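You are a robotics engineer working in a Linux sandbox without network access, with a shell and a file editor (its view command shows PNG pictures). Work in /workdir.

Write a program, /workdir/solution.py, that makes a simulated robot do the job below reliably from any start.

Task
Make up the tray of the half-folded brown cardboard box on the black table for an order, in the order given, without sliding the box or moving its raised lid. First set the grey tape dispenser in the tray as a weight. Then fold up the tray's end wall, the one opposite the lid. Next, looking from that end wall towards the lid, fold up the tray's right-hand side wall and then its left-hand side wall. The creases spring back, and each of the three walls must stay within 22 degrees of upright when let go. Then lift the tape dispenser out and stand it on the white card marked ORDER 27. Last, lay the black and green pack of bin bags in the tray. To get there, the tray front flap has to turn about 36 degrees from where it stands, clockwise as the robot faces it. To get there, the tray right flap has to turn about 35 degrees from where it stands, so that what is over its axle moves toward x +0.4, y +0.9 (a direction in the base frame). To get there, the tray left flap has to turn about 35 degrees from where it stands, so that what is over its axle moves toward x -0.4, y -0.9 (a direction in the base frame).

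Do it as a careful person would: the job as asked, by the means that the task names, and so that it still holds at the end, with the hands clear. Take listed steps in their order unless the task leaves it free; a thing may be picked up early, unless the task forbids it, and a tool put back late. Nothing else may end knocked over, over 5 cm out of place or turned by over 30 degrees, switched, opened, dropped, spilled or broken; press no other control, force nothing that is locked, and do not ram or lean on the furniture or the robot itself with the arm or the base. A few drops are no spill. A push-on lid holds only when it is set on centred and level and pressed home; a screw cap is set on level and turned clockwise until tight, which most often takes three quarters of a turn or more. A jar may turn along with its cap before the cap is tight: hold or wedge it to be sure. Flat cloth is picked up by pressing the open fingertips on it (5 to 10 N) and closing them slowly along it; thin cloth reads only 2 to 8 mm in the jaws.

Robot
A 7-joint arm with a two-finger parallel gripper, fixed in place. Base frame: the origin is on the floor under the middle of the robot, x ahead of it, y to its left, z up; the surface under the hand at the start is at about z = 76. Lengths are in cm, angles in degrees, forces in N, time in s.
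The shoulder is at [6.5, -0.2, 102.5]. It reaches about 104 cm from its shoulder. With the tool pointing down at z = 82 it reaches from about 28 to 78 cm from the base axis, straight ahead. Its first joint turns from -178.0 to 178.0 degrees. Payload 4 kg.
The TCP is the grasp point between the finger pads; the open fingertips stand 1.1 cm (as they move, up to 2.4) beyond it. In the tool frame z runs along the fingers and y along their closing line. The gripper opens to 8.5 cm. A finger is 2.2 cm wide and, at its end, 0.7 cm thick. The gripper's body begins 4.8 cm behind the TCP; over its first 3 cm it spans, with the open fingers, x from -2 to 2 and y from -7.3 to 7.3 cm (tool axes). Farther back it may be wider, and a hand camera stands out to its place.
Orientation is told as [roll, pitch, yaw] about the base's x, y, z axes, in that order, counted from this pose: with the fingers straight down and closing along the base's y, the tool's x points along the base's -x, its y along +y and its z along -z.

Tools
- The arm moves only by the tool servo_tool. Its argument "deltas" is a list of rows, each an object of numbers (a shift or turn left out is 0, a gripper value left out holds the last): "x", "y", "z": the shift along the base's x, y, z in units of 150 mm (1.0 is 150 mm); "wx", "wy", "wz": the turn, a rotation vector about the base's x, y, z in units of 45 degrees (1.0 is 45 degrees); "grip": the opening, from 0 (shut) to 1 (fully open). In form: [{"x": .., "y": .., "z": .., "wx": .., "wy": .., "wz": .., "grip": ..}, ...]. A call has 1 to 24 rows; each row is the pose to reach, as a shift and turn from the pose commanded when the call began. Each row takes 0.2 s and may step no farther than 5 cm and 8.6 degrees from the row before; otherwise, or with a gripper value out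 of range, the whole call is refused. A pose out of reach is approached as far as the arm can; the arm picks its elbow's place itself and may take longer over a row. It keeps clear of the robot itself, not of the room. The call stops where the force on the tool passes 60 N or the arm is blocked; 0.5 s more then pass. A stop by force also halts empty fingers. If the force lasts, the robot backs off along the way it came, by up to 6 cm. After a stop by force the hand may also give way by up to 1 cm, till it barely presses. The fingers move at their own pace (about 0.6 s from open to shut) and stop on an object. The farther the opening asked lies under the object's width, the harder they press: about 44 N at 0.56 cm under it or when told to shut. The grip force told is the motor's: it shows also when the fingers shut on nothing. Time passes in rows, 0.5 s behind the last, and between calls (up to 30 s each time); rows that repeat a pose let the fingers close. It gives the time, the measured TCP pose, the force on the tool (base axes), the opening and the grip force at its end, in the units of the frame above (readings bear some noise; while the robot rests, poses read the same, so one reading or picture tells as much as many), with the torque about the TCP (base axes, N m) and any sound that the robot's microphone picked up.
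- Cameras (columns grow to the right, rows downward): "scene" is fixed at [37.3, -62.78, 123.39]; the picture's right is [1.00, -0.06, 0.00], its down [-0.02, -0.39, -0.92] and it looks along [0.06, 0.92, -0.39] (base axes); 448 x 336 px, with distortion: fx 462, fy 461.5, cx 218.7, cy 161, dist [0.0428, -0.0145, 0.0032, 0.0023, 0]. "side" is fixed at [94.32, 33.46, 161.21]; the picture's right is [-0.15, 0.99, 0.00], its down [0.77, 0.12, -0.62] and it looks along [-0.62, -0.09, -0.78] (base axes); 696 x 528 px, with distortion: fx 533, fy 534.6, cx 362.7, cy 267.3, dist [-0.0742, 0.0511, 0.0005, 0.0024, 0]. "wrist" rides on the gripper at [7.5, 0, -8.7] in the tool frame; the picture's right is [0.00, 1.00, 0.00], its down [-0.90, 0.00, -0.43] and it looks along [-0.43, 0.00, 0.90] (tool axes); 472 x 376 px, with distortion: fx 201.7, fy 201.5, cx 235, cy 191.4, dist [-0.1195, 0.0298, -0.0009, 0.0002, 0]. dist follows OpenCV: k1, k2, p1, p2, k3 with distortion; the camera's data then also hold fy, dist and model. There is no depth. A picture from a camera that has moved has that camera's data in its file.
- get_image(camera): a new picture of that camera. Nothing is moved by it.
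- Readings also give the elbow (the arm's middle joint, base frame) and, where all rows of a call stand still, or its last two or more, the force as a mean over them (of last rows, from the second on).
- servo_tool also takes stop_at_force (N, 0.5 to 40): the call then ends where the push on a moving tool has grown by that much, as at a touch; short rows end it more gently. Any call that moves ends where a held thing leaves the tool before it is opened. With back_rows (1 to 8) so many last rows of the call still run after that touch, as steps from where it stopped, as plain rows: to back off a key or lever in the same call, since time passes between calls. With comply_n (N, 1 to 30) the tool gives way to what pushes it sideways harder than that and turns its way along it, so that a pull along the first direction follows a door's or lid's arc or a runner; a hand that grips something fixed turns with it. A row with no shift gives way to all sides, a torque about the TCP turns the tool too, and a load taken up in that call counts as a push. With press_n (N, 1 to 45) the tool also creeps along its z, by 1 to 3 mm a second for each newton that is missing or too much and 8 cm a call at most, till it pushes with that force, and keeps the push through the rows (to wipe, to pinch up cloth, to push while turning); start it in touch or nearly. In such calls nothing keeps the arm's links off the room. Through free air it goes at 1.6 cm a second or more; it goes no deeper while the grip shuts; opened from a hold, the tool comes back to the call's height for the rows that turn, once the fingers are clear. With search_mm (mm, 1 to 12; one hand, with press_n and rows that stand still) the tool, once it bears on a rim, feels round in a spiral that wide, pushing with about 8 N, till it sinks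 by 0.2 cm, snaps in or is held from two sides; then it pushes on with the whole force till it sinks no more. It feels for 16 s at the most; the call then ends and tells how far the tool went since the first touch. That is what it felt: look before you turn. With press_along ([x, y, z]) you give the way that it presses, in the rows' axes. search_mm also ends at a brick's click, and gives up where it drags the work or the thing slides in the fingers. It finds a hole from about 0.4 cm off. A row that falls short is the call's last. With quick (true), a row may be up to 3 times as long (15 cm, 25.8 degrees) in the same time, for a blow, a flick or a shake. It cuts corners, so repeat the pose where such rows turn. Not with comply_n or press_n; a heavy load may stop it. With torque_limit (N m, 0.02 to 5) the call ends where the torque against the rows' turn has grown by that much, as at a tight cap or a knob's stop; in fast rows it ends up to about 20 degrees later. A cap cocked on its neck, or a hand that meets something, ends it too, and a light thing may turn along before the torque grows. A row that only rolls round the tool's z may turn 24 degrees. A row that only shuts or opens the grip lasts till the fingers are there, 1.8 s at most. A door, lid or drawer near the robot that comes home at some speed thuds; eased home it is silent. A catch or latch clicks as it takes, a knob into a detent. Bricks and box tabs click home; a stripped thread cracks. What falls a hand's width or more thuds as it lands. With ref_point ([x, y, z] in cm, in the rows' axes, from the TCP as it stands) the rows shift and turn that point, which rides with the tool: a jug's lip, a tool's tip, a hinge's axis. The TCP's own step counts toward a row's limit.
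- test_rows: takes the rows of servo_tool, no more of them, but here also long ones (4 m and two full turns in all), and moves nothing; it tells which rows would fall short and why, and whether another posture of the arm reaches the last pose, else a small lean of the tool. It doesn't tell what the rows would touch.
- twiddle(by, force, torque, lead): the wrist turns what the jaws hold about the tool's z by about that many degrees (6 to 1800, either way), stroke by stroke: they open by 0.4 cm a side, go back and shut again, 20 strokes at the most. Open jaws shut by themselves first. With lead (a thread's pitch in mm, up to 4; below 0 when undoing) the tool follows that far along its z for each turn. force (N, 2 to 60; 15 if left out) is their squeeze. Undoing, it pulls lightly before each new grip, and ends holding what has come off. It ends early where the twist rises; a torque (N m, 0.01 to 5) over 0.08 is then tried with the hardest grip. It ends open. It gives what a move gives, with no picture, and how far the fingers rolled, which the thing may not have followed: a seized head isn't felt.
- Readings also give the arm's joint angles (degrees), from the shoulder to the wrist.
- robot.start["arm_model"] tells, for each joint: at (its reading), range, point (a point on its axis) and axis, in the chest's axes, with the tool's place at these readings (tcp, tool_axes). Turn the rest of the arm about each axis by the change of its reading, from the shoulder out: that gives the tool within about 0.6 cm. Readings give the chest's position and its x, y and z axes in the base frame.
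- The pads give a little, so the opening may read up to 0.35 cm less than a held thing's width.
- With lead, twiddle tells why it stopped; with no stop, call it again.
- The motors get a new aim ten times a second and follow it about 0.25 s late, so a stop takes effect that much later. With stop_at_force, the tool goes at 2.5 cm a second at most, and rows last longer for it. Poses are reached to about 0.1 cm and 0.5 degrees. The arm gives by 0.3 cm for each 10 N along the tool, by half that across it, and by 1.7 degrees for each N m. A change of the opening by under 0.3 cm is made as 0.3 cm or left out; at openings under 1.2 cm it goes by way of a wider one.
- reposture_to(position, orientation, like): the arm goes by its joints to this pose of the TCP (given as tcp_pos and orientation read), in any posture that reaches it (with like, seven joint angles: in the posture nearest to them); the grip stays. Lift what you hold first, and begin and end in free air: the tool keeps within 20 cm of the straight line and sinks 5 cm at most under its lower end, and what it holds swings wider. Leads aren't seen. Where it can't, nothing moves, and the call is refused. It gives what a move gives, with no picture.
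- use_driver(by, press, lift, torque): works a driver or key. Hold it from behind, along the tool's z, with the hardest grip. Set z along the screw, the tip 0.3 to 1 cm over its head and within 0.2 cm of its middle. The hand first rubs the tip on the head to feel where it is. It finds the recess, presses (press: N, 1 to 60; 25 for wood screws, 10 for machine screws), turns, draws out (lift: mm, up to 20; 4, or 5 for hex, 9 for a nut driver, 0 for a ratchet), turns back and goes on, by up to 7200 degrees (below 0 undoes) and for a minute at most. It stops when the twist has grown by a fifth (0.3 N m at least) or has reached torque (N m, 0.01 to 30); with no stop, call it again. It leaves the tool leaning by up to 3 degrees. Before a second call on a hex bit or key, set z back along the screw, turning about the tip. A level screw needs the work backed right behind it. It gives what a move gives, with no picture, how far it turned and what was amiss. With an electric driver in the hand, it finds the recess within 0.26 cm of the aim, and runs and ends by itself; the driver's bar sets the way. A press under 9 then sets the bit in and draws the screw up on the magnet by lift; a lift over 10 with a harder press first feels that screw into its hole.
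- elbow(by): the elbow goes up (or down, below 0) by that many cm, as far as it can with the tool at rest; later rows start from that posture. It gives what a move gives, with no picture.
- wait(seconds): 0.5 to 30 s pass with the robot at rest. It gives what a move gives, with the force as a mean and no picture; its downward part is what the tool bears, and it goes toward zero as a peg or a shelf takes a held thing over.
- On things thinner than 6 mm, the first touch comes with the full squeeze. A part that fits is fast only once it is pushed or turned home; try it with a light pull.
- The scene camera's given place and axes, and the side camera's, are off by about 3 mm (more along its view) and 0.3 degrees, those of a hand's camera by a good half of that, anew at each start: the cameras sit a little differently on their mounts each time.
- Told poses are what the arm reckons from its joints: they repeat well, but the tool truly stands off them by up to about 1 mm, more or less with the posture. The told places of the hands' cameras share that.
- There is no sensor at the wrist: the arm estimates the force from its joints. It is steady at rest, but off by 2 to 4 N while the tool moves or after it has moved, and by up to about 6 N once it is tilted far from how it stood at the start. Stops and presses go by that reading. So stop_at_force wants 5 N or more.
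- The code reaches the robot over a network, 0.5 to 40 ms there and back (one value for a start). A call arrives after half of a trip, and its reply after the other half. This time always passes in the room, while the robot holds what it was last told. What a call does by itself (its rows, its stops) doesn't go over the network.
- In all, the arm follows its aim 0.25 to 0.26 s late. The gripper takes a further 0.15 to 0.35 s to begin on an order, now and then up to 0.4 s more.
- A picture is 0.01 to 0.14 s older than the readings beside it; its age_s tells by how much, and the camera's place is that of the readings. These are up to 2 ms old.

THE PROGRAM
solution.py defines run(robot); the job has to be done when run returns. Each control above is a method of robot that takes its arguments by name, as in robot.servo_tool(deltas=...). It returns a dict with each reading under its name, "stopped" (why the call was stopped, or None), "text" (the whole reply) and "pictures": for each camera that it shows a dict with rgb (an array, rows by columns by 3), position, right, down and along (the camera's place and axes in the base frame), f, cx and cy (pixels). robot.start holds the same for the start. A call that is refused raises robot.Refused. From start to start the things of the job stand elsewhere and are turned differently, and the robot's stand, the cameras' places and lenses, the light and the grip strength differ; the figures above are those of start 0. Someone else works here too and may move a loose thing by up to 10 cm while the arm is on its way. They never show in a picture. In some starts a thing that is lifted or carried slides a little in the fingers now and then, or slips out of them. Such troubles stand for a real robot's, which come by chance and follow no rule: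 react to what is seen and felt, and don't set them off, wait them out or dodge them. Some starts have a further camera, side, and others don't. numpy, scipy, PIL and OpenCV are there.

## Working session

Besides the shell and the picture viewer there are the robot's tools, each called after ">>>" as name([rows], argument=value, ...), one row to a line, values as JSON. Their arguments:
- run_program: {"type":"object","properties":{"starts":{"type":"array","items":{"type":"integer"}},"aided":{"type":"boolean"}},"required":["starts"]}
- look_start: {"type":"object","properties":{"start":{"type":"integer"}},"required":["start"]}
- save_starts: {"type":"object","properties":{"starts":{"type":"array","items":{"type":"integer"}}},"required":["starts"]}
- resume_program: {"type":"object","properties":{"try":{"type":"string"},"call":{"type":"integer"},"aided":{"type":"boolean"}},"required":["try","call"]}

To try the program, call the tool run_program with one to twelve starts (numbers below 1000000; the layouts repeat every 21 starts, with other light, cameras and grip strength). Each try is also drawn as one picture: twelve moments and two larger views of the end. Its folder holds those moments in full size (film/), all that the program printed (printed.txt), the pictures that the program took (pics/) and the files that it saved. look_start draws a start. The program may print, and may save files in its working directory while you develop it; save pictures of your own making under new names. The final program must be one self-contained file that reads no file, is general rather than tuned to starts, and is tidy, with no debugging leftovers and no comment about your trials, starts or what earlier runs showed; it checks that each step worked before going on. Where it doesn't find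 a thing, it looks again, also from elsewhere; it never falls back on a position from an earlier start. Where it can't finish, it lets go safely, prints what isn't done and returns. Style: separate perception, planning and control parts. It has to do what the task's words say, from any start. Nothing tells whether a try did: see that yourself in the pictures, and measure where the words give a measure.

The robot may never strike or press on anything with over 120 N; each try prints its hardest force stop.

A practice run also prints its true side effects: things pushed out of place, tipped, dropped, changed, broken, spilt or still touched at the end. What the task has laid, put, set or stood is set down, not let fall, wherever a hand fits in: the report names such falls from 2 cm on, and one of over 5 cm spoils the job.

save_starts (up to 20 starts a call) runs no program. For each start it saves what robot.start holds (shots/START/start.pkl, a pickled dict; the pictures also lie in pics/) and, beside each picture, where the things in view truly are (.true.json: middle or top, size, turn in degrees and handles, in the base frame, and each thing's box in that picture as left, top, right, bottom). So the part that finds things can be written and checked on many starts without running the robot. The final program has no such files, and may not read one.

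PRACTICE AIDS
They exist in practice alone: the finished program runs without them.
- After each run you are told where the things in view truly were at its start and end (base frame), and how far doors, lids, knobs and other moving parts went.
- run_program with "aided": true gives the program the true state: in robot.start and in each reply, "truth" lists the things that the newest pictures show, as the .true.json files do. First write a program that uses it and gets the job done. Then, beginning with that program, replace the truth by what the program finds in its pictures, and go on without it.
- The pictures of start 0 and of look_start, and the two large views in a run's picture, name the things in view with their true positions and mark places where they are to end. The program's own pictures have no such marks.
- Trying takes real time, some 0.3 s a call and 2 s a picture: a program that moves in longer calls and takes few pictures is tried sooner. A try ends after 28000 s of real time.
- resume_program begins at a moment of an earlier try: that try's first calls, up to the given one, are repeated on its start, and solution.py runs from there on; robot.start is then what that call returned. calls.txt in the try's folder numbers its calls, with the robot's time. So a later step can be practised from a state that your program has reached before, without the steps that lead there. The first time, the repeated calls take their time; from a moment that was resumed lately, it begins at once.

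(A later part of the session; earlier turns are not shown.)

```bash
cd /workdir; ls; ls runs/040_start168; cat runs/040_start168/printed.txt; cat runs/040_start168/calls.txt | head -220
```

```text
dev
pics
runs
shots
solution.py
start0
view
calls.txt
film
film.png
pics
printed.txt
solution.py
Trying again: the thing slipped out of the fingers.
Trying again: the pack of bin bags is not where it was.
Trying again: the pack of bin bags is not where it was.
Trying again: the pack of bin bags is not where it was.
Trying again: the pack of bin bags is not where it was.
Trying again: the pack of bin bags is not where it was.
Trying again: the pack of bin bags is not where it was.
Trying again: the pack of bin bags is not where it was.
Stopped, because the pack of bin bags could not be put in its place.
Not done: lay the pack of bin bags in the tray; see that the pack lies the right way up; see that the walls are still up.
1 1.6 s servo_tool
2 9.5 s reposture_to
3 10.2 s servo_tool
4 10.2 s get_image
5 13.0 s servo_tool
6 13.0 s get_image
7 15.0 s servo_tool
8 15.0 s get_image
9 40.8 s servo_tool
10 40.9 s get_image
11 44.0 s servo_tool
12 46.1 s servo_tool
13 47.4 s servo_tool
14 47.5 s get_image
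15 52.0 s servo_tool
16 52.0 s get_image
17 53.4 s servo_tool
18 56.9 s servo_tool
19 56.9 s get_image
20 59.3 s servo_tool
21 61.3 s servo_tool
22 64.8 s servo_tool
23 66.3 s servo_tool
24 68.0 s servo_tool
25 68.0 s get_image
26 74.2 s servo_tool
27 75.2 s servo_tool
28 76.5 s servo_tool
29 78.2 s servo_tool
30 79.7 s servo_tool
31 82.6 s servo_tool
32 85.6 s servo_tool
33 85.6 s get_image
34 90.7 s servo_tool
35 93.0 s servo_tool
36 97.7 s servo_tool
37 100.0 s servo_tool
38 100.9 s servo_tool
39 102.7 s servo_tool
40 104.8 s servo_tool
41 106.3 s servo_tool
42 109.3 s servo_tool
43 109.3 s get_image
44 112.2 s servo_tool
45 113.7 s servo_tool
46 118.5 s servo_tool
47 120.0 s servo_tool
48 121.2 s servo_tool
49 123.1 s servo_tool
50 125.2 s servo_tool
51 126.8 s servo_tool
52 128.4 s servo_tool
53 128.5 s get_image
54 131.7 s servo_tool
55 133.9 s servo_tool
56 138.7 s servo_tool
57 140.2 s servo_tool
58 141.3 s servo_tool
59 143.3 s servo_tool
60 145.4 s servo_tool
61 146.9 s servo_tool
62 148.7 s servo_tool
63 148.7 s get_image
64 150.1 s servo_tool
65 150.1 s get_image
66 153.9 s servo_tool
67 153.9 s get_image
68 157.3 s servo_tool
69 157.4 s get_image
70 163.1 s servo_tool
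71 163.2 s get_image
72 165.0 s servo_tool
73 168.2 s servo_tool
74 168.2 s get_image
75 170.8 s servo_tool
76 172.6 s servo_tool
77 175.1 s servo_tool
78 175.2 s get_image
79 180.0 s servo_tool
80 181.0 s servo_tool
81 182.1 s servo_tool
82 183.6 s servo_tool
83 185.1 s servo_tool
84 186.4 s servo_tool
85 186.5 s get_image
86 189.8 s servo_tool
87 189.9 s get_image
88 191.6 s servo_tool
89 191.6 s get_image
90 195.6 s servo_tool
91 195.7 s get_image
92 201.0 s servo_tool
93 201.1 s get_image
94 203.4 s servo_tool
95 205.7 s servo_tool
96 205.7 s get_image
97 209.5 s servo_tool
98 211.4 s servo_tool
99 213.3 s servo_tool
100 215.2 s servo_tool
101 216.8 s servo_tool
102 218.7 s servo_tool
103 218.8 s get_image
104 222.2 s servo_tool
105 222.3 s get_image
106 226.4 s servo_tool
107 226.5 s get_image
108 230.2 s servo_tool
109 230.2 s get_image
110 236.1 s servo_tool
111 236.2 s get_image
112 239.2 s servo_tool
113 241.7 s servo_tool
114 241.7 s get_image
115 248.0 s servo_tool
116 250.2 s servo_tool
117 250.2 s get_image
118 253.7 s servo_tool
119 253.7 s get_image
120 257.8 s servo_tool
121 257.8 s get_image
122 263.9 s servo_tool
123 264.0 s get_image
124 267.3 s servo_tool
125 269.6 s servo_tool
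126 269.7 s get_image
127 276.7 s servo_tool
128 279.0 s servo_tool
129 279.1 s get_image
130 283.1 s servo_tool
131 283.1 s get_image
132 286.1 s servo_tool
133 286.2 s get_image
134 290.6 s servo_tool
135 290.6 s get_image
136 296.7 s servo_tool
137 296.8 s get_image
138 299.7 s servo_tool
139 302.1 s servo_tool
140 302.2 s get_image
141 309.0 s servo_tool
142 311.3 s servo_tool
143 311.3 s get_image
144 314.6 s servo_tool
145 314.6 s get_image
146 316.6 s servo_tool
147 316.7 s get_image
148 320.1 s servo_tool
149 320.1 s get_image
150 326.1 s servo_tool
151 326.1 s get_image
152 329.0 s servo_tool
153 331.3 s servo_tool
154 331.4 s get_image
155 337.6 s servo_tool
156 340.4 s servo_tool
157 340.5 s get_image
158 344.5 s servo_tool
159 344.5 s get_image
160 347.4 s servo_tool
161 347.4 s get_image
162 350.8 s servo_tool
163 350.9 s get_image
164 356.6 s servo_tool
165 356.7 s get_image
166 359.4 s servo_tool
167 361.8 s servo_tool
168 361.8 s get_image
169 367.7 s servo_tool
170 369.8 s servo_tool
171 369.9 s get_image
172 373.7 s servo_tool
173 373.8 s get_image
174 375.9 s servo_tool
175 375.9 s get_image
176 379.3 s servo_tool
177 379.3 s get_image
178 384.9 s servo_tool
179 384.9 s get_image
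180 387.6 s servo_tool
181 389.9 s servo_tool
182 390.0 s get_image
183 397.1 s servo_tool
184 399.4 s servo_tool
185 399.4 s get_image
186 402.5 s servo_tool
187 402.5 s get_image
188 404.5 s servo_tool
189 404.5 s get_image
190 408.3 s servo_tool
191 408.3 s get_image
192 413.9 s servo_tool
193 413.9 s get_image
194 416.6 s servo_tool
195 418.9 s servo_tool
196 419.0 s get_image
197 424.9 s servo_tool
198 426.4 s servo_tool
199 430.9 s servo_tool
```

```bash
cd /workdir; wc dev/s*.py; cat dev/s0_head.py dev/s1_perception.py
```

```text
   255   1414  10423 dev/s0_head.py
   396   2482  20661 dev/s1_perception.py
   334   2299  16641 dev/s2_planning.py
    90    398   3825 dev/s3_control.py
   358   1618  15722 dev/s4_job.py
    12     36    700 dev/sheet.py
  1433   8211  67272 dev/sol.py
  1405   7993  65698 dev/sol_old.py
  4283  24451 200942 total
"""Make up the tray of a half-folded cardboard box and pack it.

The tape dispenser goes into the tray as a weight, the end wall and the two
side walls are folded up, the dispenser goes onto the order card and the pack
of bin bags into the tray.

Parts: shapes of the things, perception, planning, control, and the job.
Lengths are in cm and angles in degrees, in the robot's base frame unless a
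thing's own frame is named.
"""
import copy
import itertools
from dataclasses import dataclass, replace
from functools import cached_property, partial

import cv2
import numpy as np
from scipy.spatial import cKDTree
from scipy.spatial.transform import Rotation

TABLE_Z = 76.0
UP = np.array([0.0, 0.0, 1.0])


def turn(axis, degrees):
    """The rotation matrix for a turn about a unit axis."""
    return Rotation.from_rotvec(np.asarray(axis, float) * degrees, degrees=True).as_matrix()


def heading(degrees):
    """The level unit vector with this bearing."""
    return np.array([np.cos(np.radians(degrees)), np.sin(np.radians(degrees)), 0.0])


def wrap(degrees, period=360.0):
    return (degrees + period / 2) % period - period / 2


def square_grid(half_width, step):
    """Level offsets that fill a square."""
    steps = step * np.arange(-round(half_width / step), round(half_width / step) + 1)
    return np.array([(x, y, 0.0) for x in steps for y in steps])


class Mishap(Exception):
    """Something went wrong that another try may put right."""


class Failure(Exception):
    """The job cannot go on."""


# =============================================================================
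# Shapes of the things
# =============================================================================

TABLE = (74, 83, 84)
BEIGE = (213, 201, 169)
BROWN = (160, 126, 94)
WHITE = (235, 235, 235)
GREY = (148, 151, 160)
SHADE = (92, 94, 98)
DARK = (60, 60, 61)
TAPE = (182, 173, 122)
GREEN = (66, 158, 80)
PRINT = (145, 145, 143)
YELLOW = (152, 140, 85)


class Shape:
    """Flat, convex, four-cornered faces, each with a colour for its front and its back."""

    def __init__(self, faces, roll=0.0):
        self.roll = roll    # how far the thing is turned over about its length
        self.corners = np.array([face[0] for face in faces], float)
        c = self.corners
        normals = np.cross(c[:, 2] - c[:, 0], c[:, 3] - c[:, 1])
        self.normals = normals / np.linalg.norm(normals, axis=1, keepdims=True)
        self.inwards = np.cross(self.normals[:, None], np.roll(c, -1, axis=1) - c)
        shade = 0.72 + 0.28 * np.abs(self.normals[:, 2, None, None])
        self.colours = shade * np.array([(face[1], face[-1]) for face in faces], float)

    def cast(self, origin, rays):
        """How far each ray goes to the shape (inf if it misses), and the colour it meets."""
        facing = rays @ self.normals.T
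        offset = np.sum(self.normals * (self.corners[:, 0] - origin), axis=1)
        length = offset / np.where(np.abs(facing) < 1e-9, 1e-9, facing)
        hit = length > 0
        for k in range(4):
            inwards = self.inwards[:, k]
            inside = np.sum(inwards * (origin - self.corners[:, k]), axis=1)
            hit &= inside + length * (rays @ inwards.T) >= 0
        length = np.where(hit, length, np.inf)
        rows, nearest = np.arange(len(rays)), length.argmin(axis=1)
        back = (facing[rows, nearest] > 0).astype(int)
        return length[rows, nearest], self.colours[nearest, back]

    @cached_property
    def cloud(self):
        """Points spread closely over the faces."""
        points = []
        for a, b, c, d in self.corners:
            across, along = (int(np.linalg.norm(side) / 0.7) + 2 for side in (b - a, d - a))
            points.append(np.linspace(np.linspace(a, b, across), np.linspace(d, c, across), along).reshape(-1, 3))
        return np.vstack(points)


def band(profile, y0, y1, colour):
    """The faces swept by an (x, z) profile from y0 to y1."""
    return [([(a[0], y0, a[1]), (b[0], y0, b[1]), (b[0], y1, b[1]), (a[0], y1, a[1])], colour)
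            for a, b in zip(profile, profile[1:])]


def dispenser_shape():
    """x runs from the cutter to the roll."""
    cheek = [(-7.4, 5.5), (-6.0, 5.5), (-4.8, 3.3), (-1.5, 3.3), (3.3, 5.5), (6.2, 4.0), (7.4, 2.2)]
    roll = [(2.8 + 3.1 * np.cos(a), 4.2 + 3.1 * np.sin(a)) for a in np.radians([-20, 20, 60, 105])]
    faces = band([(-7.4, 0), (-7.4, 5.5), (-5.9, 5.5)], -2.9, 2.9, GREY)
    faces += band([(7.4, 0), (7.4, 2.2), (6.3, 2.2)], -2.9, 2.9, GREY)
    faces += band([(-5.9, 5.5), (-5.9, 1.5), (6.3, 1.5)], -2.85, 2.85, SHADE)
    faces += band([(1.3, 4.4), (1.8, 5.7), (3.6, 5.7), (4.1, 4.4)], -2.1, 2.1, DARK)
    faces += band(roll + [(-6.7, 5.6)], -1.0, 1.0, TAPE)
    for side in (-1, 1):
        faces += band(cheek, 2.0 * side, 2.9 * side, GREY)
        y = 2.9 * side
        faces += [([(a[0], y, 0), (b[0], y, 0), (b[0], y, b[1]), (a[0], y, a[1])][::-side], GREY, SHADE)
                  for a, b in zip(cheek, cheek[1:])]
        faces += [([(x, side, z) for x, z in roll], TAPE),
                  ([(x, side, z) for x, z in (roll[3], (0.0, 5.0), (0.3, 3.0), roll[0])], TAPE)]
    return Shape(faces)


PACK_AXIS = 2.65    # its height
PACK_ROLLS = (0, -60, 60, 150, -15, 15, -30, 30, -45, 45, -75, 75, -90, 90, -110, -130, 120, 180)


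def pack_shape(roll):
    """A round pack along x with flat sealed ends and a green underside, rolled about its axis by `roll`."""
    def arc(*angles):
        return [(2.55 * np.sin(a), 2.55 * np.cos(a)) for a in np.radians(angles)]

    text = [(-7.4, -5.7, DARK), (-5.7, 1.7, PRINT)]
    prints = [(arc(-90, -62), [(-7.4, 7.4, DARK)]),
              (arc(-62, -10), text + [(1.7, 3.1, DARK), (3.1, 6.3, YELLOW), (6.3, 7.4, DARK)]),
              (arc(-10, 16), text + [(1.7, 7.4, DARK)]),
              (arc(16, 30), [(-7.4, 7.4, DARK)]),
              *((arc(a, a + 30), [(-7.4, 7.4, GREEN)]) for a in range(30, 270, 30)),
              ([(-2.55, 0.02), (1.2, 0.02)], [(-9.3, 9.3, DARK)]),
              ([(-2.55, 0.0), (2.55, 0.0)], [(-9.3, 9.3, GREEN)])]
    faces = [(np.array([(x0, *a), (x1, *a), (x1, *b), (x0, *b)]) @ turn((1, 0, 0), roll).T + PACK_AXIS * UP, colour)
             for (a, b), spans in prints for x0, x1, colour in spans]
    return Shape(faces, roll)


def card_shape():
    return Shape(band([(-6.35, 0.2), (6.35, 0.2)], -3.8, 3.8, WHITE))


@dataclass(frozen=True)
class Wall:
    """A wall of the tray in the box's frame: x points to the lid, y to the left."""
    name: str
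    bearing: float      # of the level direction out of the tray
    crease: float       # how far the crease is from the tray's middle
    height: float
    rim: tuple          # the straight stretches of the top edge, along the crease

    def point(self, along, up, angle):
        """A point of the wall when it is folded `angle` up from flat."""
        out = self.crease + up * np.cos(np.radians(angle))
        return (heading(self.bearing) * out + heading(self.bearing + 90) * along
                + UP * (0.1 + up * np.sin(np.radians(angle))))


WALLS = (Wall("end wall", 180.0, 11.65, 5.75, ((-10.0, -2.6), (2.6, 10.0))),
         Wall("right-hand wall", -90.0, 10.6, 5.6, ((-7.3, 8.2),)),
         Wall("left-hand wall", 90.0, 10.6, 5.6, ((-8.2, 7.3),)))
HALF_FOLDED = (54.0, 55.0, 55.0)
TRAY_FLOOR = 0.2
# The raised lid's left-hand side: the foot and top of its back, the top and foot of its rim.
LID_SIDE = np.array([(17.9, 11.4, 0.1), (21.05, 11.4, 22.8), (15.6, 13.1, 24.6), (12.2, 13.1, 0.6)])
LID_TOP = 25.3


def box_shape(angles):
    """The box with its walls at these angles. A face's front is the inside of the box."""
    left, right = LID_SIDE, LID_SIDE * (1, -1, 1)
    brim = np.array([(15.6, 11.2, LID_TOP), (15.6, -11.2, LID_TOP)])
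    faces = [[(-11.65, -10.6, 0.2), (17.9, -10.6, 0.2), (17.9, 10.6, 0.2), (-11.65, 10.6, 0.2)],
             [right[0], right[1], left[1], left[0]], left, right[::-1],
             [left[1], right[1], brim[1], brim[0]]]
    for wall, angle in zip(WALLS, angles):
        low, high = {180.0: (-10.3, 10.3), -90.0: (-11.2, 9.0), 90.0: (-9.0, 11.2)}[wall.bearing]
        half = max(-low, high)
        faces.append([wall.point(half, 0, angle), wall.point(-half, 0, angle),
                      wall.point(low, wall.height, angle), wall.point(high, wall.height, angle)])
    return Shape([(corners, BEIGE, BROWN) for corners in faces])


@dataclass(frozen=True)
class Kind:
    """A sort of thing: its looks, its size and the scale of the detail that shows it."""
    name: str
    shapes: tuple       # the ways in which it may look; the first four do for a rough search
    size: tuple
    grain: float
    period: float = 360.0


BOX = Kind("box", (box_shape(HALF_FOLDED),), (23.3, 21.2, 5.8), 2.4)
CARD = Kind("order card", (card_shape(),), (12.7, 7.6, 0.2), 1.0, 180.0)
DISPENSER = Kind("tape dispenser", (dispenser_shape(),), (15.0, 5.8, 7.2), 0.8)
PACK = Kind("pack of bin bags", tuple(map(pack_shape, PACK_ROLLS)), (19.0, 5.0, 5.2), 0.9)


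@dataclass(frozen=True, eq=False)
class Thing:
    """A thing at a place: `position` is the middle of its underside."""
    kind: Kind
    shape: Shape
    position: np.ndarray
    yaw: float
    score: float = 0.0
    angles: tuple = HALF_FOLDED

    @property
    def axes(self):
        return turn(UP, self.yaw)

    def to_base(self, points):
        return self.position + np.asarray(points, float) @ self.axes.T

    def to_own(self, points):
        return (np.asarray(points, float) - self.position) @ self.axes

    def cast(self, origin, rays):
        return self.shape.cast(self.to_own(origin), rays @ self.axes)

    def with_angles(self, angles):
        return replace(self, angles=tuple(angles), shape=box_shape(angles))

    def footprint(self):
        half = np.array(self.kind.size) / 2
        return self.to_base([half * (x, y, 0) for x in (-1, 1) for y in (-1, 1)])

    def abreast_of(self, other):
        """This thing, slid along its own length till its middle is beside that of `other`."""
        return replace(self, position=self.to_base((self.to_own(other.position)[0], 0, 0)))

    def shift_from(self, other):
        """How far, at the most, a point of this thing is from where it was in `other`."""
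        turned = np.radians(abs(wrap(self.yaw - other.yaw, 180.0)))
        return np.linalg.norm((self.position - other.position)[:2]) + turned * self.kind.size[0] / 2


# =============================================================================
# Perception
# =============================================================================

# What the open gripper hides of the wrist picture, in the camera's normalised coordinates.
GRIPPER_OUTLINE = np.array([(-1.3, 0.70), (-0.85, 0.37), (-0.68, 0.40), (-0.43, 0.12), (-0.31, 0.12),
                            (-0.31, 0.27), (-0.39, 0.50), (-0.25, 0.59), (0.25, 0.59), (0.39, 0.50),
                            (0.31, 0.27), (0.31, 0.12), (0.45, 0.12), (0.68, 0.40), (0.85, 0.37),
                            (1.3, 0.70), (1.3, 1.2), (-1.3, 1.2)])
FINGERTIP_ROW = 0.12
SURE = {BOX: 0.40, CARD: 0.65, DISPENSER: 0.52, PACK: 0.48}     # the least scores of true matches


def colour_features(rgb, most_green):
    """Lightness, warmth and greenness; the last two hardly change with the shading."""
    red, green, blue = np.moveaxis(np.asarray(rgb, np.float32), -1, 0)
    total = red + green + blue + 45.0
    return np.stack([0.2 * np.log(total), 1.8 * (red - blue) / total,
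                     most_green * np.tanh(1.2 * (2 * green - red - blue) / total / most_green)], axis=-1)


def colour_cast(picture):
    """The light's colour, from the gripper's neutral black at the foot of a wrist picture."""
    black = np.asarray(picture["rgb"][-24:-4], np.float32).reshape(-1, 3) + 2.0
    black = black[black.sum(axis=1) <= np.percentile(black.sum(axis=1), 75)].mean(axis=0)
    return np.clip(black / black.mean(), 0.8, 1.25)


class View:
    """One picture of the wrist camera, and which of its pixels may be used."""

    def __init__(self, picture, cast, gap):
        self.origin = np.array(picture["position"], float)
        self.axes = np.array([picture["right"], picture["down"], picture["along"]], float)
        self.focal = np.array([picture["f"], picture.get("fy", picture["f"])], float)
        self.centre = np.array([picture["cx"], picture["cy"]], float)
        self.dist = np.array(picture.get("dist", np.zeros(5)), float)
        rgb = np.asarray(picture["rgb"], np.float32)
        tinted = np.clip((215 - rgb.min(axis=-1, keepdims=True)) / 40, 0, 1)    # burnt-out whites bear no cast
        self.rgb = (rgb / cast ** tinted).astype(np.float32)
        self.most_green, self._blurred = 10.0, {}
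        self.usable = np.zeros(rgb.shape[:2], np.uint8)
        self.usable[3:-3, 3:-3] = 1
        if gap > 8.0:
            cv2.fillPoly(self.usable, [(GRIPPER_OUTLINE * self.focal + self.centre).round().astype(np.int32)], 0)
        else:
            self.usable[int(FINGERTIP_ROW * self.focal[1] + self.centre[1]):] = 0

    def muted(self):
        """The same view, with strong green counting no more than other contrasts do."""
        other = copy.copy(self)
        other.most_green, other._blurred = 0.25, {}
        return other

    def without(self, *things):
        """The same view with the pixels of these things left out."""
        height, width = self.usable.shape
        pixels = np.stack(np.meshgrid(np.arange(1.5, width, 4), np.arange(1.5, height, 4)), axis=-1)
        flat = cv2.undistortPoints(((pixels - self.centre) / self.focal).reshape(-1, 1, 2), np.eye(3), self.dist)
        rays = np.c_[flat[:, 0], np.ones(len(flat))] @ self.axes
        covered = np.zeros(len(rays), bool)
        for thing in things:
            if thing:
                covered |= np.isfinite(thing.cast(self.origin, rays)[0])
        covered = cv2.resize(covered.reshape(pixels.shape[:2]).astype(np.uint8), (width, height))
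        other = copy.copy(self)
        other.usable = self.usable * (1 - cv2.dilate(covered, np.ones((7, 7), np.uint8)))
        return other

    def project(self, points):
        """The pixels of points; what is behind the camera or far off its axis lands outside."""
        x, y, z = np.moveaxis(((points - self.origin) @ self.axes.T).astype(np.float32), -1, 0)
        k1, k2, p1, p2, k3 = (float(k) for k in self.dist)
        x, y = x / np.maximum(z, 0.01), y / np.maximum(z, 0.01)
        r2 = np.minimum(x * x + y * y, 3.5)
        scale = 1 + r2 * (k1 + r2 * (k2 + r2 * k3))
        xd = x * scale + 2 * p1 * x * y + p2 * (r2 + 2 * x * x)
        yd = y * scale + 2 * p2 * x * y + p1 * (r2 + 2 * y * y)
        pixels = np.stack([xd, yd], axis=-1) * self.focal + self.centre
< truncated lines 344-371 >
...nce / np.maximum(seen @ along, 0.4 * distance))[:, None]
        rim = max(1, round(1.6 * thing.kind.grain / spacing))
        steps = [np.arange(low - (rim + 0.37) * spacing, high + rim * spacing, spacing)
                 for low, high in zip(outline.min(axis=0), outline.max(axis=0))]
        grid = np.stack(np.meshgrid(*steps), axis=-1)
        rays = along * distance + grid.reshape(-1, 2) @ plane
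        length, colours = thing.cast(view.origin, rays)
        hit = np.isfinite(length)
        near = cv2.dilate(hit.reshape(grid.shape[:2]).astype(np.uint8), np.ones((3, 3), np.uint8), iterations=rim)
        keep = near.ravel() > 0
        length = np.where(hit, length, (thing.position[2] - view.origin[2]) / np.minimum(rays[:, 2], -0.1))
        self.points = thing.to_own(view.origin + rays[keep] * length[keep, None])
        self.features = colour_features(np.where(hit[:, None], colours, ground)[keep], view.most_green)
        self.blur = 0.5 * spacing * view.pixels_per_cm(middle)
        self.view = view

    def scores(self, positions, yaw):
        """The correlation with the picture at each position, less where much is hidden."""
        points = self.points @ turn(UP, yaw).T + positions[:, None]
        seen, weight = self.view.read(self.view.project(points), self.blur)
        count = weight.sum(axis=1) + 1e-6
        seen = seen * weight[..., None]
        seen_sum, own_sum = np.einsum("pnc->pc", seen), weight @ self.features
        both = np.einsum("pnc,nc->p", seen, self.features) - (seen_sum * own_sum).sum(axis=1) / count
        seen_spread = np.einsum("pnc,pnc->p", seen, seen) - (seen_sum ** 2).sum(axis=1) / count
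        own_spread = weight @ (self.features ** 2).sum(axis=1) - (own_sum ** 2).sum(axis=1) / count
        tint = ((seen_sum - own_sum)[:, 1:] ** 2).sum(axis=1) / count
        seen_spread = np.maximum(seen_spread, 0) + 0.5 * tint + count * 0.02 ** 2
        own_spread = np.maximum(own_spread, 0) + count * 0.02 ** 2
        correlation = both / (0.5 * np.sqrt(seen_spread * own_spread) + 0.25 * (seen_spread + own_spread))
        return correlation * np.clip(count / len(self.points) / 0.5, 0, 1)


def score_of(thing):
    return thing.score


def refine(view, thing, ground):
    """Slide and turn a thing to where it matches the picture best."""
    for share in (1.0, 0.5, 0.25, 0.12):
        step = share * thing.kind.grain
        template = Template(view, thing, ground, max(share, 0.45) * thing.kind.grain)
        for _ in range(4):
            positions = thing.position + square_grid(2 * step, step)
            yaws = thing.yaw + np.degrees(2.5 * step / thing.kind.size[0]) * np.arange(-1, 2)
            scores = np.array([template.scores(positions, yaw) for yaw in yaws])
            i, j = np.unravel_index(scores.argmax(), scores.shape)
            thing = replace(thing, position=positions[j], yaw=wrap(yaws[i]), score=float(scores[i, j]))
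            if (i, j) == (1, len(positions) // 2):
                break
    return thing


def best_look(view, thing, ground):
    """Refine a thing in the one of its looks that suits the picture best.

    The pack's green band marks it out but lies anywhere across it, so it is placed in a muted view.
    """
    if len(thing.kind.shapes) == 1:
        return refine(view, thing, ground)
    muted = view.muted()
    positions = thing.to_base([(x, y, 0) for x in np.arange(-3, 3.1, 0.75) for y in np.arange(-4, 4.1, 0.4)])
    looks = []
    for shape, half_turn in itertools.product(thing.kind.shapes, (0, 180)):
        look = replace(thing, shape=shape, yaw=thing.yaw + half_turn)
        scores = Template(muted, look, ground, 0.8 * thing.kind.grain).scores(positions, look.yaw)
        looks.append(replace(look, position=positions[scores.argmax()], score=float(scores.max())))
    best = max((refine(muted, look, ground) for look in sorted(looks, key=score_of)[-4:]), key=score_of)
    scores = Template(view, best, ground, 0.5 * best.kind.grain).scores(best.position[None], best.yaw)
    return replace(best, score=float(scores[0]))


def search(view, kind, middle, radius, ground, allowed, shapes=None):
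    """The best match for a kind of thing, in any yaw, within a square round `middle`."""
    step = 1.5 * kind.grain
    tile = min(radius, 14.0)
    shapes = shapes or kind.shapes[:4]
    found = []
    for centre in middle + square_grid(radius - tile, 2 * tile):
        positions = centre + square_grid(tile, step)
        shown = view.read(view.project(positions[None] + UP * kind.size[2] / 2), 0)[1][0] > 0
        positions = positions[shown & allowed(positions)]
        if not len(positions):
            continue
        for shape, yaw in itertools.product(shapes, np.arange(0, kind.period, 15.0)):
            thing = Thing(kind, shape, positions.mean(axis=0), yaw)
            scores = Template(view, thing, ground, 1.2 * kind.grain).scores(positions, yaw)
            found.append(replace(thing, position=positions[scores.argmax()], score=float(scores.max())))
    distinct = []
    for thing in sorted(found, key=score_of, reverse=True):
        if len(distinct) < 5 and all(np.linalg.norm(thing.position - other.position) > 3 * step
                                     or abs(wrap(thing.yaw - other.yaw, kind.period)) > 35 for other in distinct):
            distinct.append(thing)
    refined = [refine(view, thing, ground) for thing in distinct]
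    return best_look(view, max(refined, key=score_of), ground) if refined else None


class Edges:
    """Points on straight edges of the box, each with the picture's direction across its edge."""

    def __init__(self, view, box, lines, hide=True):
        starts, ends = np.array(lines, float).transpose(1, 0, 2)
        share = np.linspace(0.04, 0.96, 16)[None, :, None]
        points = (starts[:, None] + share * (ends - starts)[:, None]).reshape(-1, 3)
        ahead = points + np.repeat(ends - starts, share.size, axis=0) * 0.02
        rays = box.to_base(points) - view.origin
        free = box.cast(view.origin, rays)[0] > 1 - 0.6 / np.linalg.norm(rays, axis=1)
        keep = free if hide else np.ones(len(points), bool)
        along = view.project(box.to_base(ahead[keep])) - view.project(box.to_base(points[keep]))
        self.across = along[:, ::-1] * (1, -1) / (np.linalg.norm(along, axis=1, keepdims=True) + 1e-6)
        self.points, self.view = points[keep], view

    def profiles(self, points, width):
        """The features on one side of, on, and on the other side of each point, and their usability."""
        pixels = self.view.project(points)
        reads = [self.view.read((pixels + side * width * self.across).astype(np.float32), 0.45 * width)
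                 for side in (-1, 0, 1)]
        return reads[0][0], reads[1][0], reads[2][0], reads[0][1] * reads[2][1]

    def scores(self, positions, yaw, width):
        """How much of the edges shows as a step or a dark line, for the box at each position."""
        before, on, after, weight = self.profiles(self.points @ turn(UP, yaw).T + positions[:, None], width)
        step = np.linalg.norm(after - before, axis=-1)
        line = np.maximum(np.minimum(before[..., 0], after[..., 0]) - on[..., 0], 0)
        strength = step + 6 * line
        return (weight * strength / (strength + 0.06)).sum(axis=1) / (weight.sum(axis=1) + 15)


def rim_lines(wall, angle):
    return [(wall.point(a, wall.height, angle), wall.point(b, wall.height, angle)) for a, b in wall.rim]


def box_edges(view, box, unknown):
    """The edges that tell the box's place: all but those of the walls whose angles are unknown.

    The crease of a folded wall is left out too, as it lies in that wall's shadow.
    """
    left, right = LID_SIDE, LID_SIDE * (1, -1, 1)
    lines = [((x, y, TRAY_FLOOR), (x, 0, TRAY_FLOOR)) for x in (11.65, 17.8) for y in (-10, 10)]
    lines += [(left[2], left[3]), (right[2], right[3])]
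    for wall, angle in zip(WALLS, box.angles):
        if wall not in unknown:
            lines += rim_lines(wall, angle)
            if angle < 65:
                lines += [(wall.point(end, 0.1, 90), wall.point(0, 0.1, 90)) for end in (-10, 10)]
    return Edges(view, box, lines)


def fit_box(view, box, unknown, pull):
    """Place the box exactly by its edges; its height takes up the camera's error along its view.

    Each cm away from where it was thought to be costs `pull` of the score.
    """
    edges = box_edges(view, box, unknown)
    if len(edges.points) < 40:
        return replace(box, score=0.0)
    start, scale = box.position, view.pixels_per_cm(box.position)
    heights = TABLE_Z + np.arange(-0.75, 0.8, 0.15)
    for half_width, step, yaw_step, turns in ((1.8, 0.2, 0.8, 6), (0.4, 0.1, 0.3, 2), (0.15, 0.05, 0.15, 2)):
        positions = box.position + square_grid(half_width, step)
        if step < 0.2:
            positions = np.array([(x, y, z) for x, y, _ in positions for z in heights])
        yaws = box.yaw + yaw_step * np.arange(-turns, turns + 1)
        scores = np.array([edges.scores(positions, yaw, max(1.5, 1.5 * step * scale)) for yaw in yaws])
        merits = scores - pull * np.linalg.norm((positions - start)[:, :2], axis=1)
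        i, j = np.unravel_index(merits.argmax(), merits.shape)
        box = replace(box, position=positions[j], yaw=wrap(yaws[i]), score=float(scores[i, j]))
    return box


def wall_angle(view, box, wall):
    """A wall's angle from where its rim shows, seen from over the tray; None if it does not show."""
    camera = box.to_own(view.origin)
    edge_on = np.degrees(np.arctan2(camera[2], camera @ heading(wall.bearing) - wall.crease))
    angles = np.arange(45.0, min(edge_on, 130.0), 0.5)
    if not len(angles):
        return None
    edges = Edges(view, box, rim_lines(wall, 80.0), hide=False)
    offsets = np.array([wall.point(0, wall.height, a) - wall.point(0, wall.height, 80.0) for a in angles])
    points = box.to_base(edges.points + offsets[:, None])
    before, _, after, weight = edges.profiles(points, 1.5)
    outwards = view.project(points + 0.3 * heading(box.yaw + wall.bearing)) - view.project(points)
    drop = (before - after)[..., :2].sum(axis=-1) * np.sign((outwards * edges.across).sum(axis=-1))
    scores = (weight * drop / (np.abs(drop) + 0.25)).sum(axis=1) / (weight.sum(axis=1) + 3)
    return float(angles[scores.argmax()]) if scores.max() > 0.15 else None


def on_table(point):
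    return np.array([point[0], point[1], TABLE_Z])


def within_reach(positions):
    distance = np.hypot(positions[:, 0], positions[:, 1])
    return (distance > 25) & (distance < 100) & (positions[:, 0] > 0)


def may_be_tray(view, positions):
    """Which places are in reach and pale round about, like the tray's floor; a closed box is brown."""
    lightness = view.rgb.sum(axis=-1)
    ring = positions[:, None] + np.array([7.5 * heading(bearing) for bearing in range(0, 360, 45)])
    pale = cv2.remap(lightness, view.project(ring), None, cv2.INTER_NEAREST) > 0.6 * np.percentile(lightness, 98)
    return within_reach(positions) & (pale.sum(axis=1) >= 3)


def in_tray(box, positions):
    x, y, _ = box.to_own(positions).T
    return (x > -11) & (x < 16) & (np.abs(y) < 10)


def shows_plainly(view, thing):
    template = Template(view, thing, TABLE, thing.kind.grain)
    return template.scores(thing.position + square_grid(1.0, 0.5), thing.yaw).max() > 0.6


def find_box(view, known, middle, radius, unknown=()):
    """The box near `middle`, placed by its edges and scored by them; None if it is not there.

    Its edges repeat, so a new place has to fit clearly better than the last one.
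    """
    view = view.without(known.get(DISPENSER), known.get(PACK))
    last = known.get(BOX)
    angles = last.angles if last else HALF_FOLDED
    rough = search(view, BOX, on_table(middle), radius, TABLE, partial(may_be_tray, view), (box_shape(angles),))
    fresh = fit_box(view, rough.with_angles(angles), unknown, 0.0) if rough and rough.score > 0.4 else None
    if not last:
        return fresh
    same = fit_box(view, last, unknown, 0.04)
    return fresh if fresh and fresh.score > same.score + 0.08 else same


def find(view, kind, known, middle, radius):
    """The best match for a thing near `middle`, on the table or in the tray, or None.

    `known` holds the things as they were last seen, by kind.
    """
    if kind is BOX:
        return find_box(view, known, middle, radius)
    box, last = known.get(BOX), known.get(kind)
    others = [thing for other, thing in known.items() if other not in (kind, BOX)
              and (other is not CARD or shows_plainly(view, thing))]
    view = view.without(*others)

    def outside(positions):
        return within_reach(positions) & ~(in_tray(box, positions) if box else np.False_)

    places = [(view.without(box), TABLE, on_table(middle), radius, outside)]
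    if box and kind is not CARD and np.linalg.norm((box.position - middle)[:2]) < radius + 12:
        places.append((view, BEIGE, on_table(box.position) + TRAY_FLOOR * UP, 13.0, partial(in_tray, box)))
    found = []
    for part, ground, centre, reach, allowed in places:
        found.append(search(part, kind, centre, reach, ground, allowed))
        if last and allowed(last.position[None])[0]:
            found.append(best_look(part, last, ground))
    return max(filter(None, found), key=partial(trust, last=last), default=None)


def find_clutter(views, known, middle):
    """The outline, on the table round `middle`, of the stacks of brown and white goods that stand there."""
    cells = (on_table(middle) + square_grid(20, 1.0)).reshape(41, 41, 3)
    near = np.linalg.norm(cells - on_table(middle), axis=-1) < 11
    votes = np.zeros(near.shape)
    for view in views:
        features, usable = view.without(*known.values()).read(view.project(cells), 1.0)
        if usable[near].mean() > 0.3:
            table = np.median(features[near & (usable > 0)], axis=0)
            lighter, warmer, _ = np.moveaxis(features - table, -1, 0)
            votes += usable * np.where((lighter > 0.12) | (warmer > 0.15), 1, -1)
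    covered = cv2.morphologyEx((votes > 0).astype(np.uint8), cv2.MORPH_OPEN, np.ones((5, 5), np.uint8))
    return cells[covered > cv2.erode(covered, np.ones((3, 3), np.uint8))]


def trust(thing, last):
    """A find's score, raised if it is at the place where the thing last was."""
    return thing.score + (0.12 if last and thing.shift_from(last) < 1.5 else 0.0)


def is_match(thing, last=None):
    return thing is not None and trust(thing, last) > SURE[thing.kind]


def likeliest(matches, box):
    """The best of the matches from several views.

    It counts for a match that other views agree with it, and that it lies near the box of the job.
    """
    def merit(thing):
        agreeing = sum(thing.shift_from(other) < 4.0 for other in matches)
        return thing.score + 0.08 * agreeing - (0.003 * thing.shift_from(box) if box else 0.0)

    return max(matches, key=merit)
```

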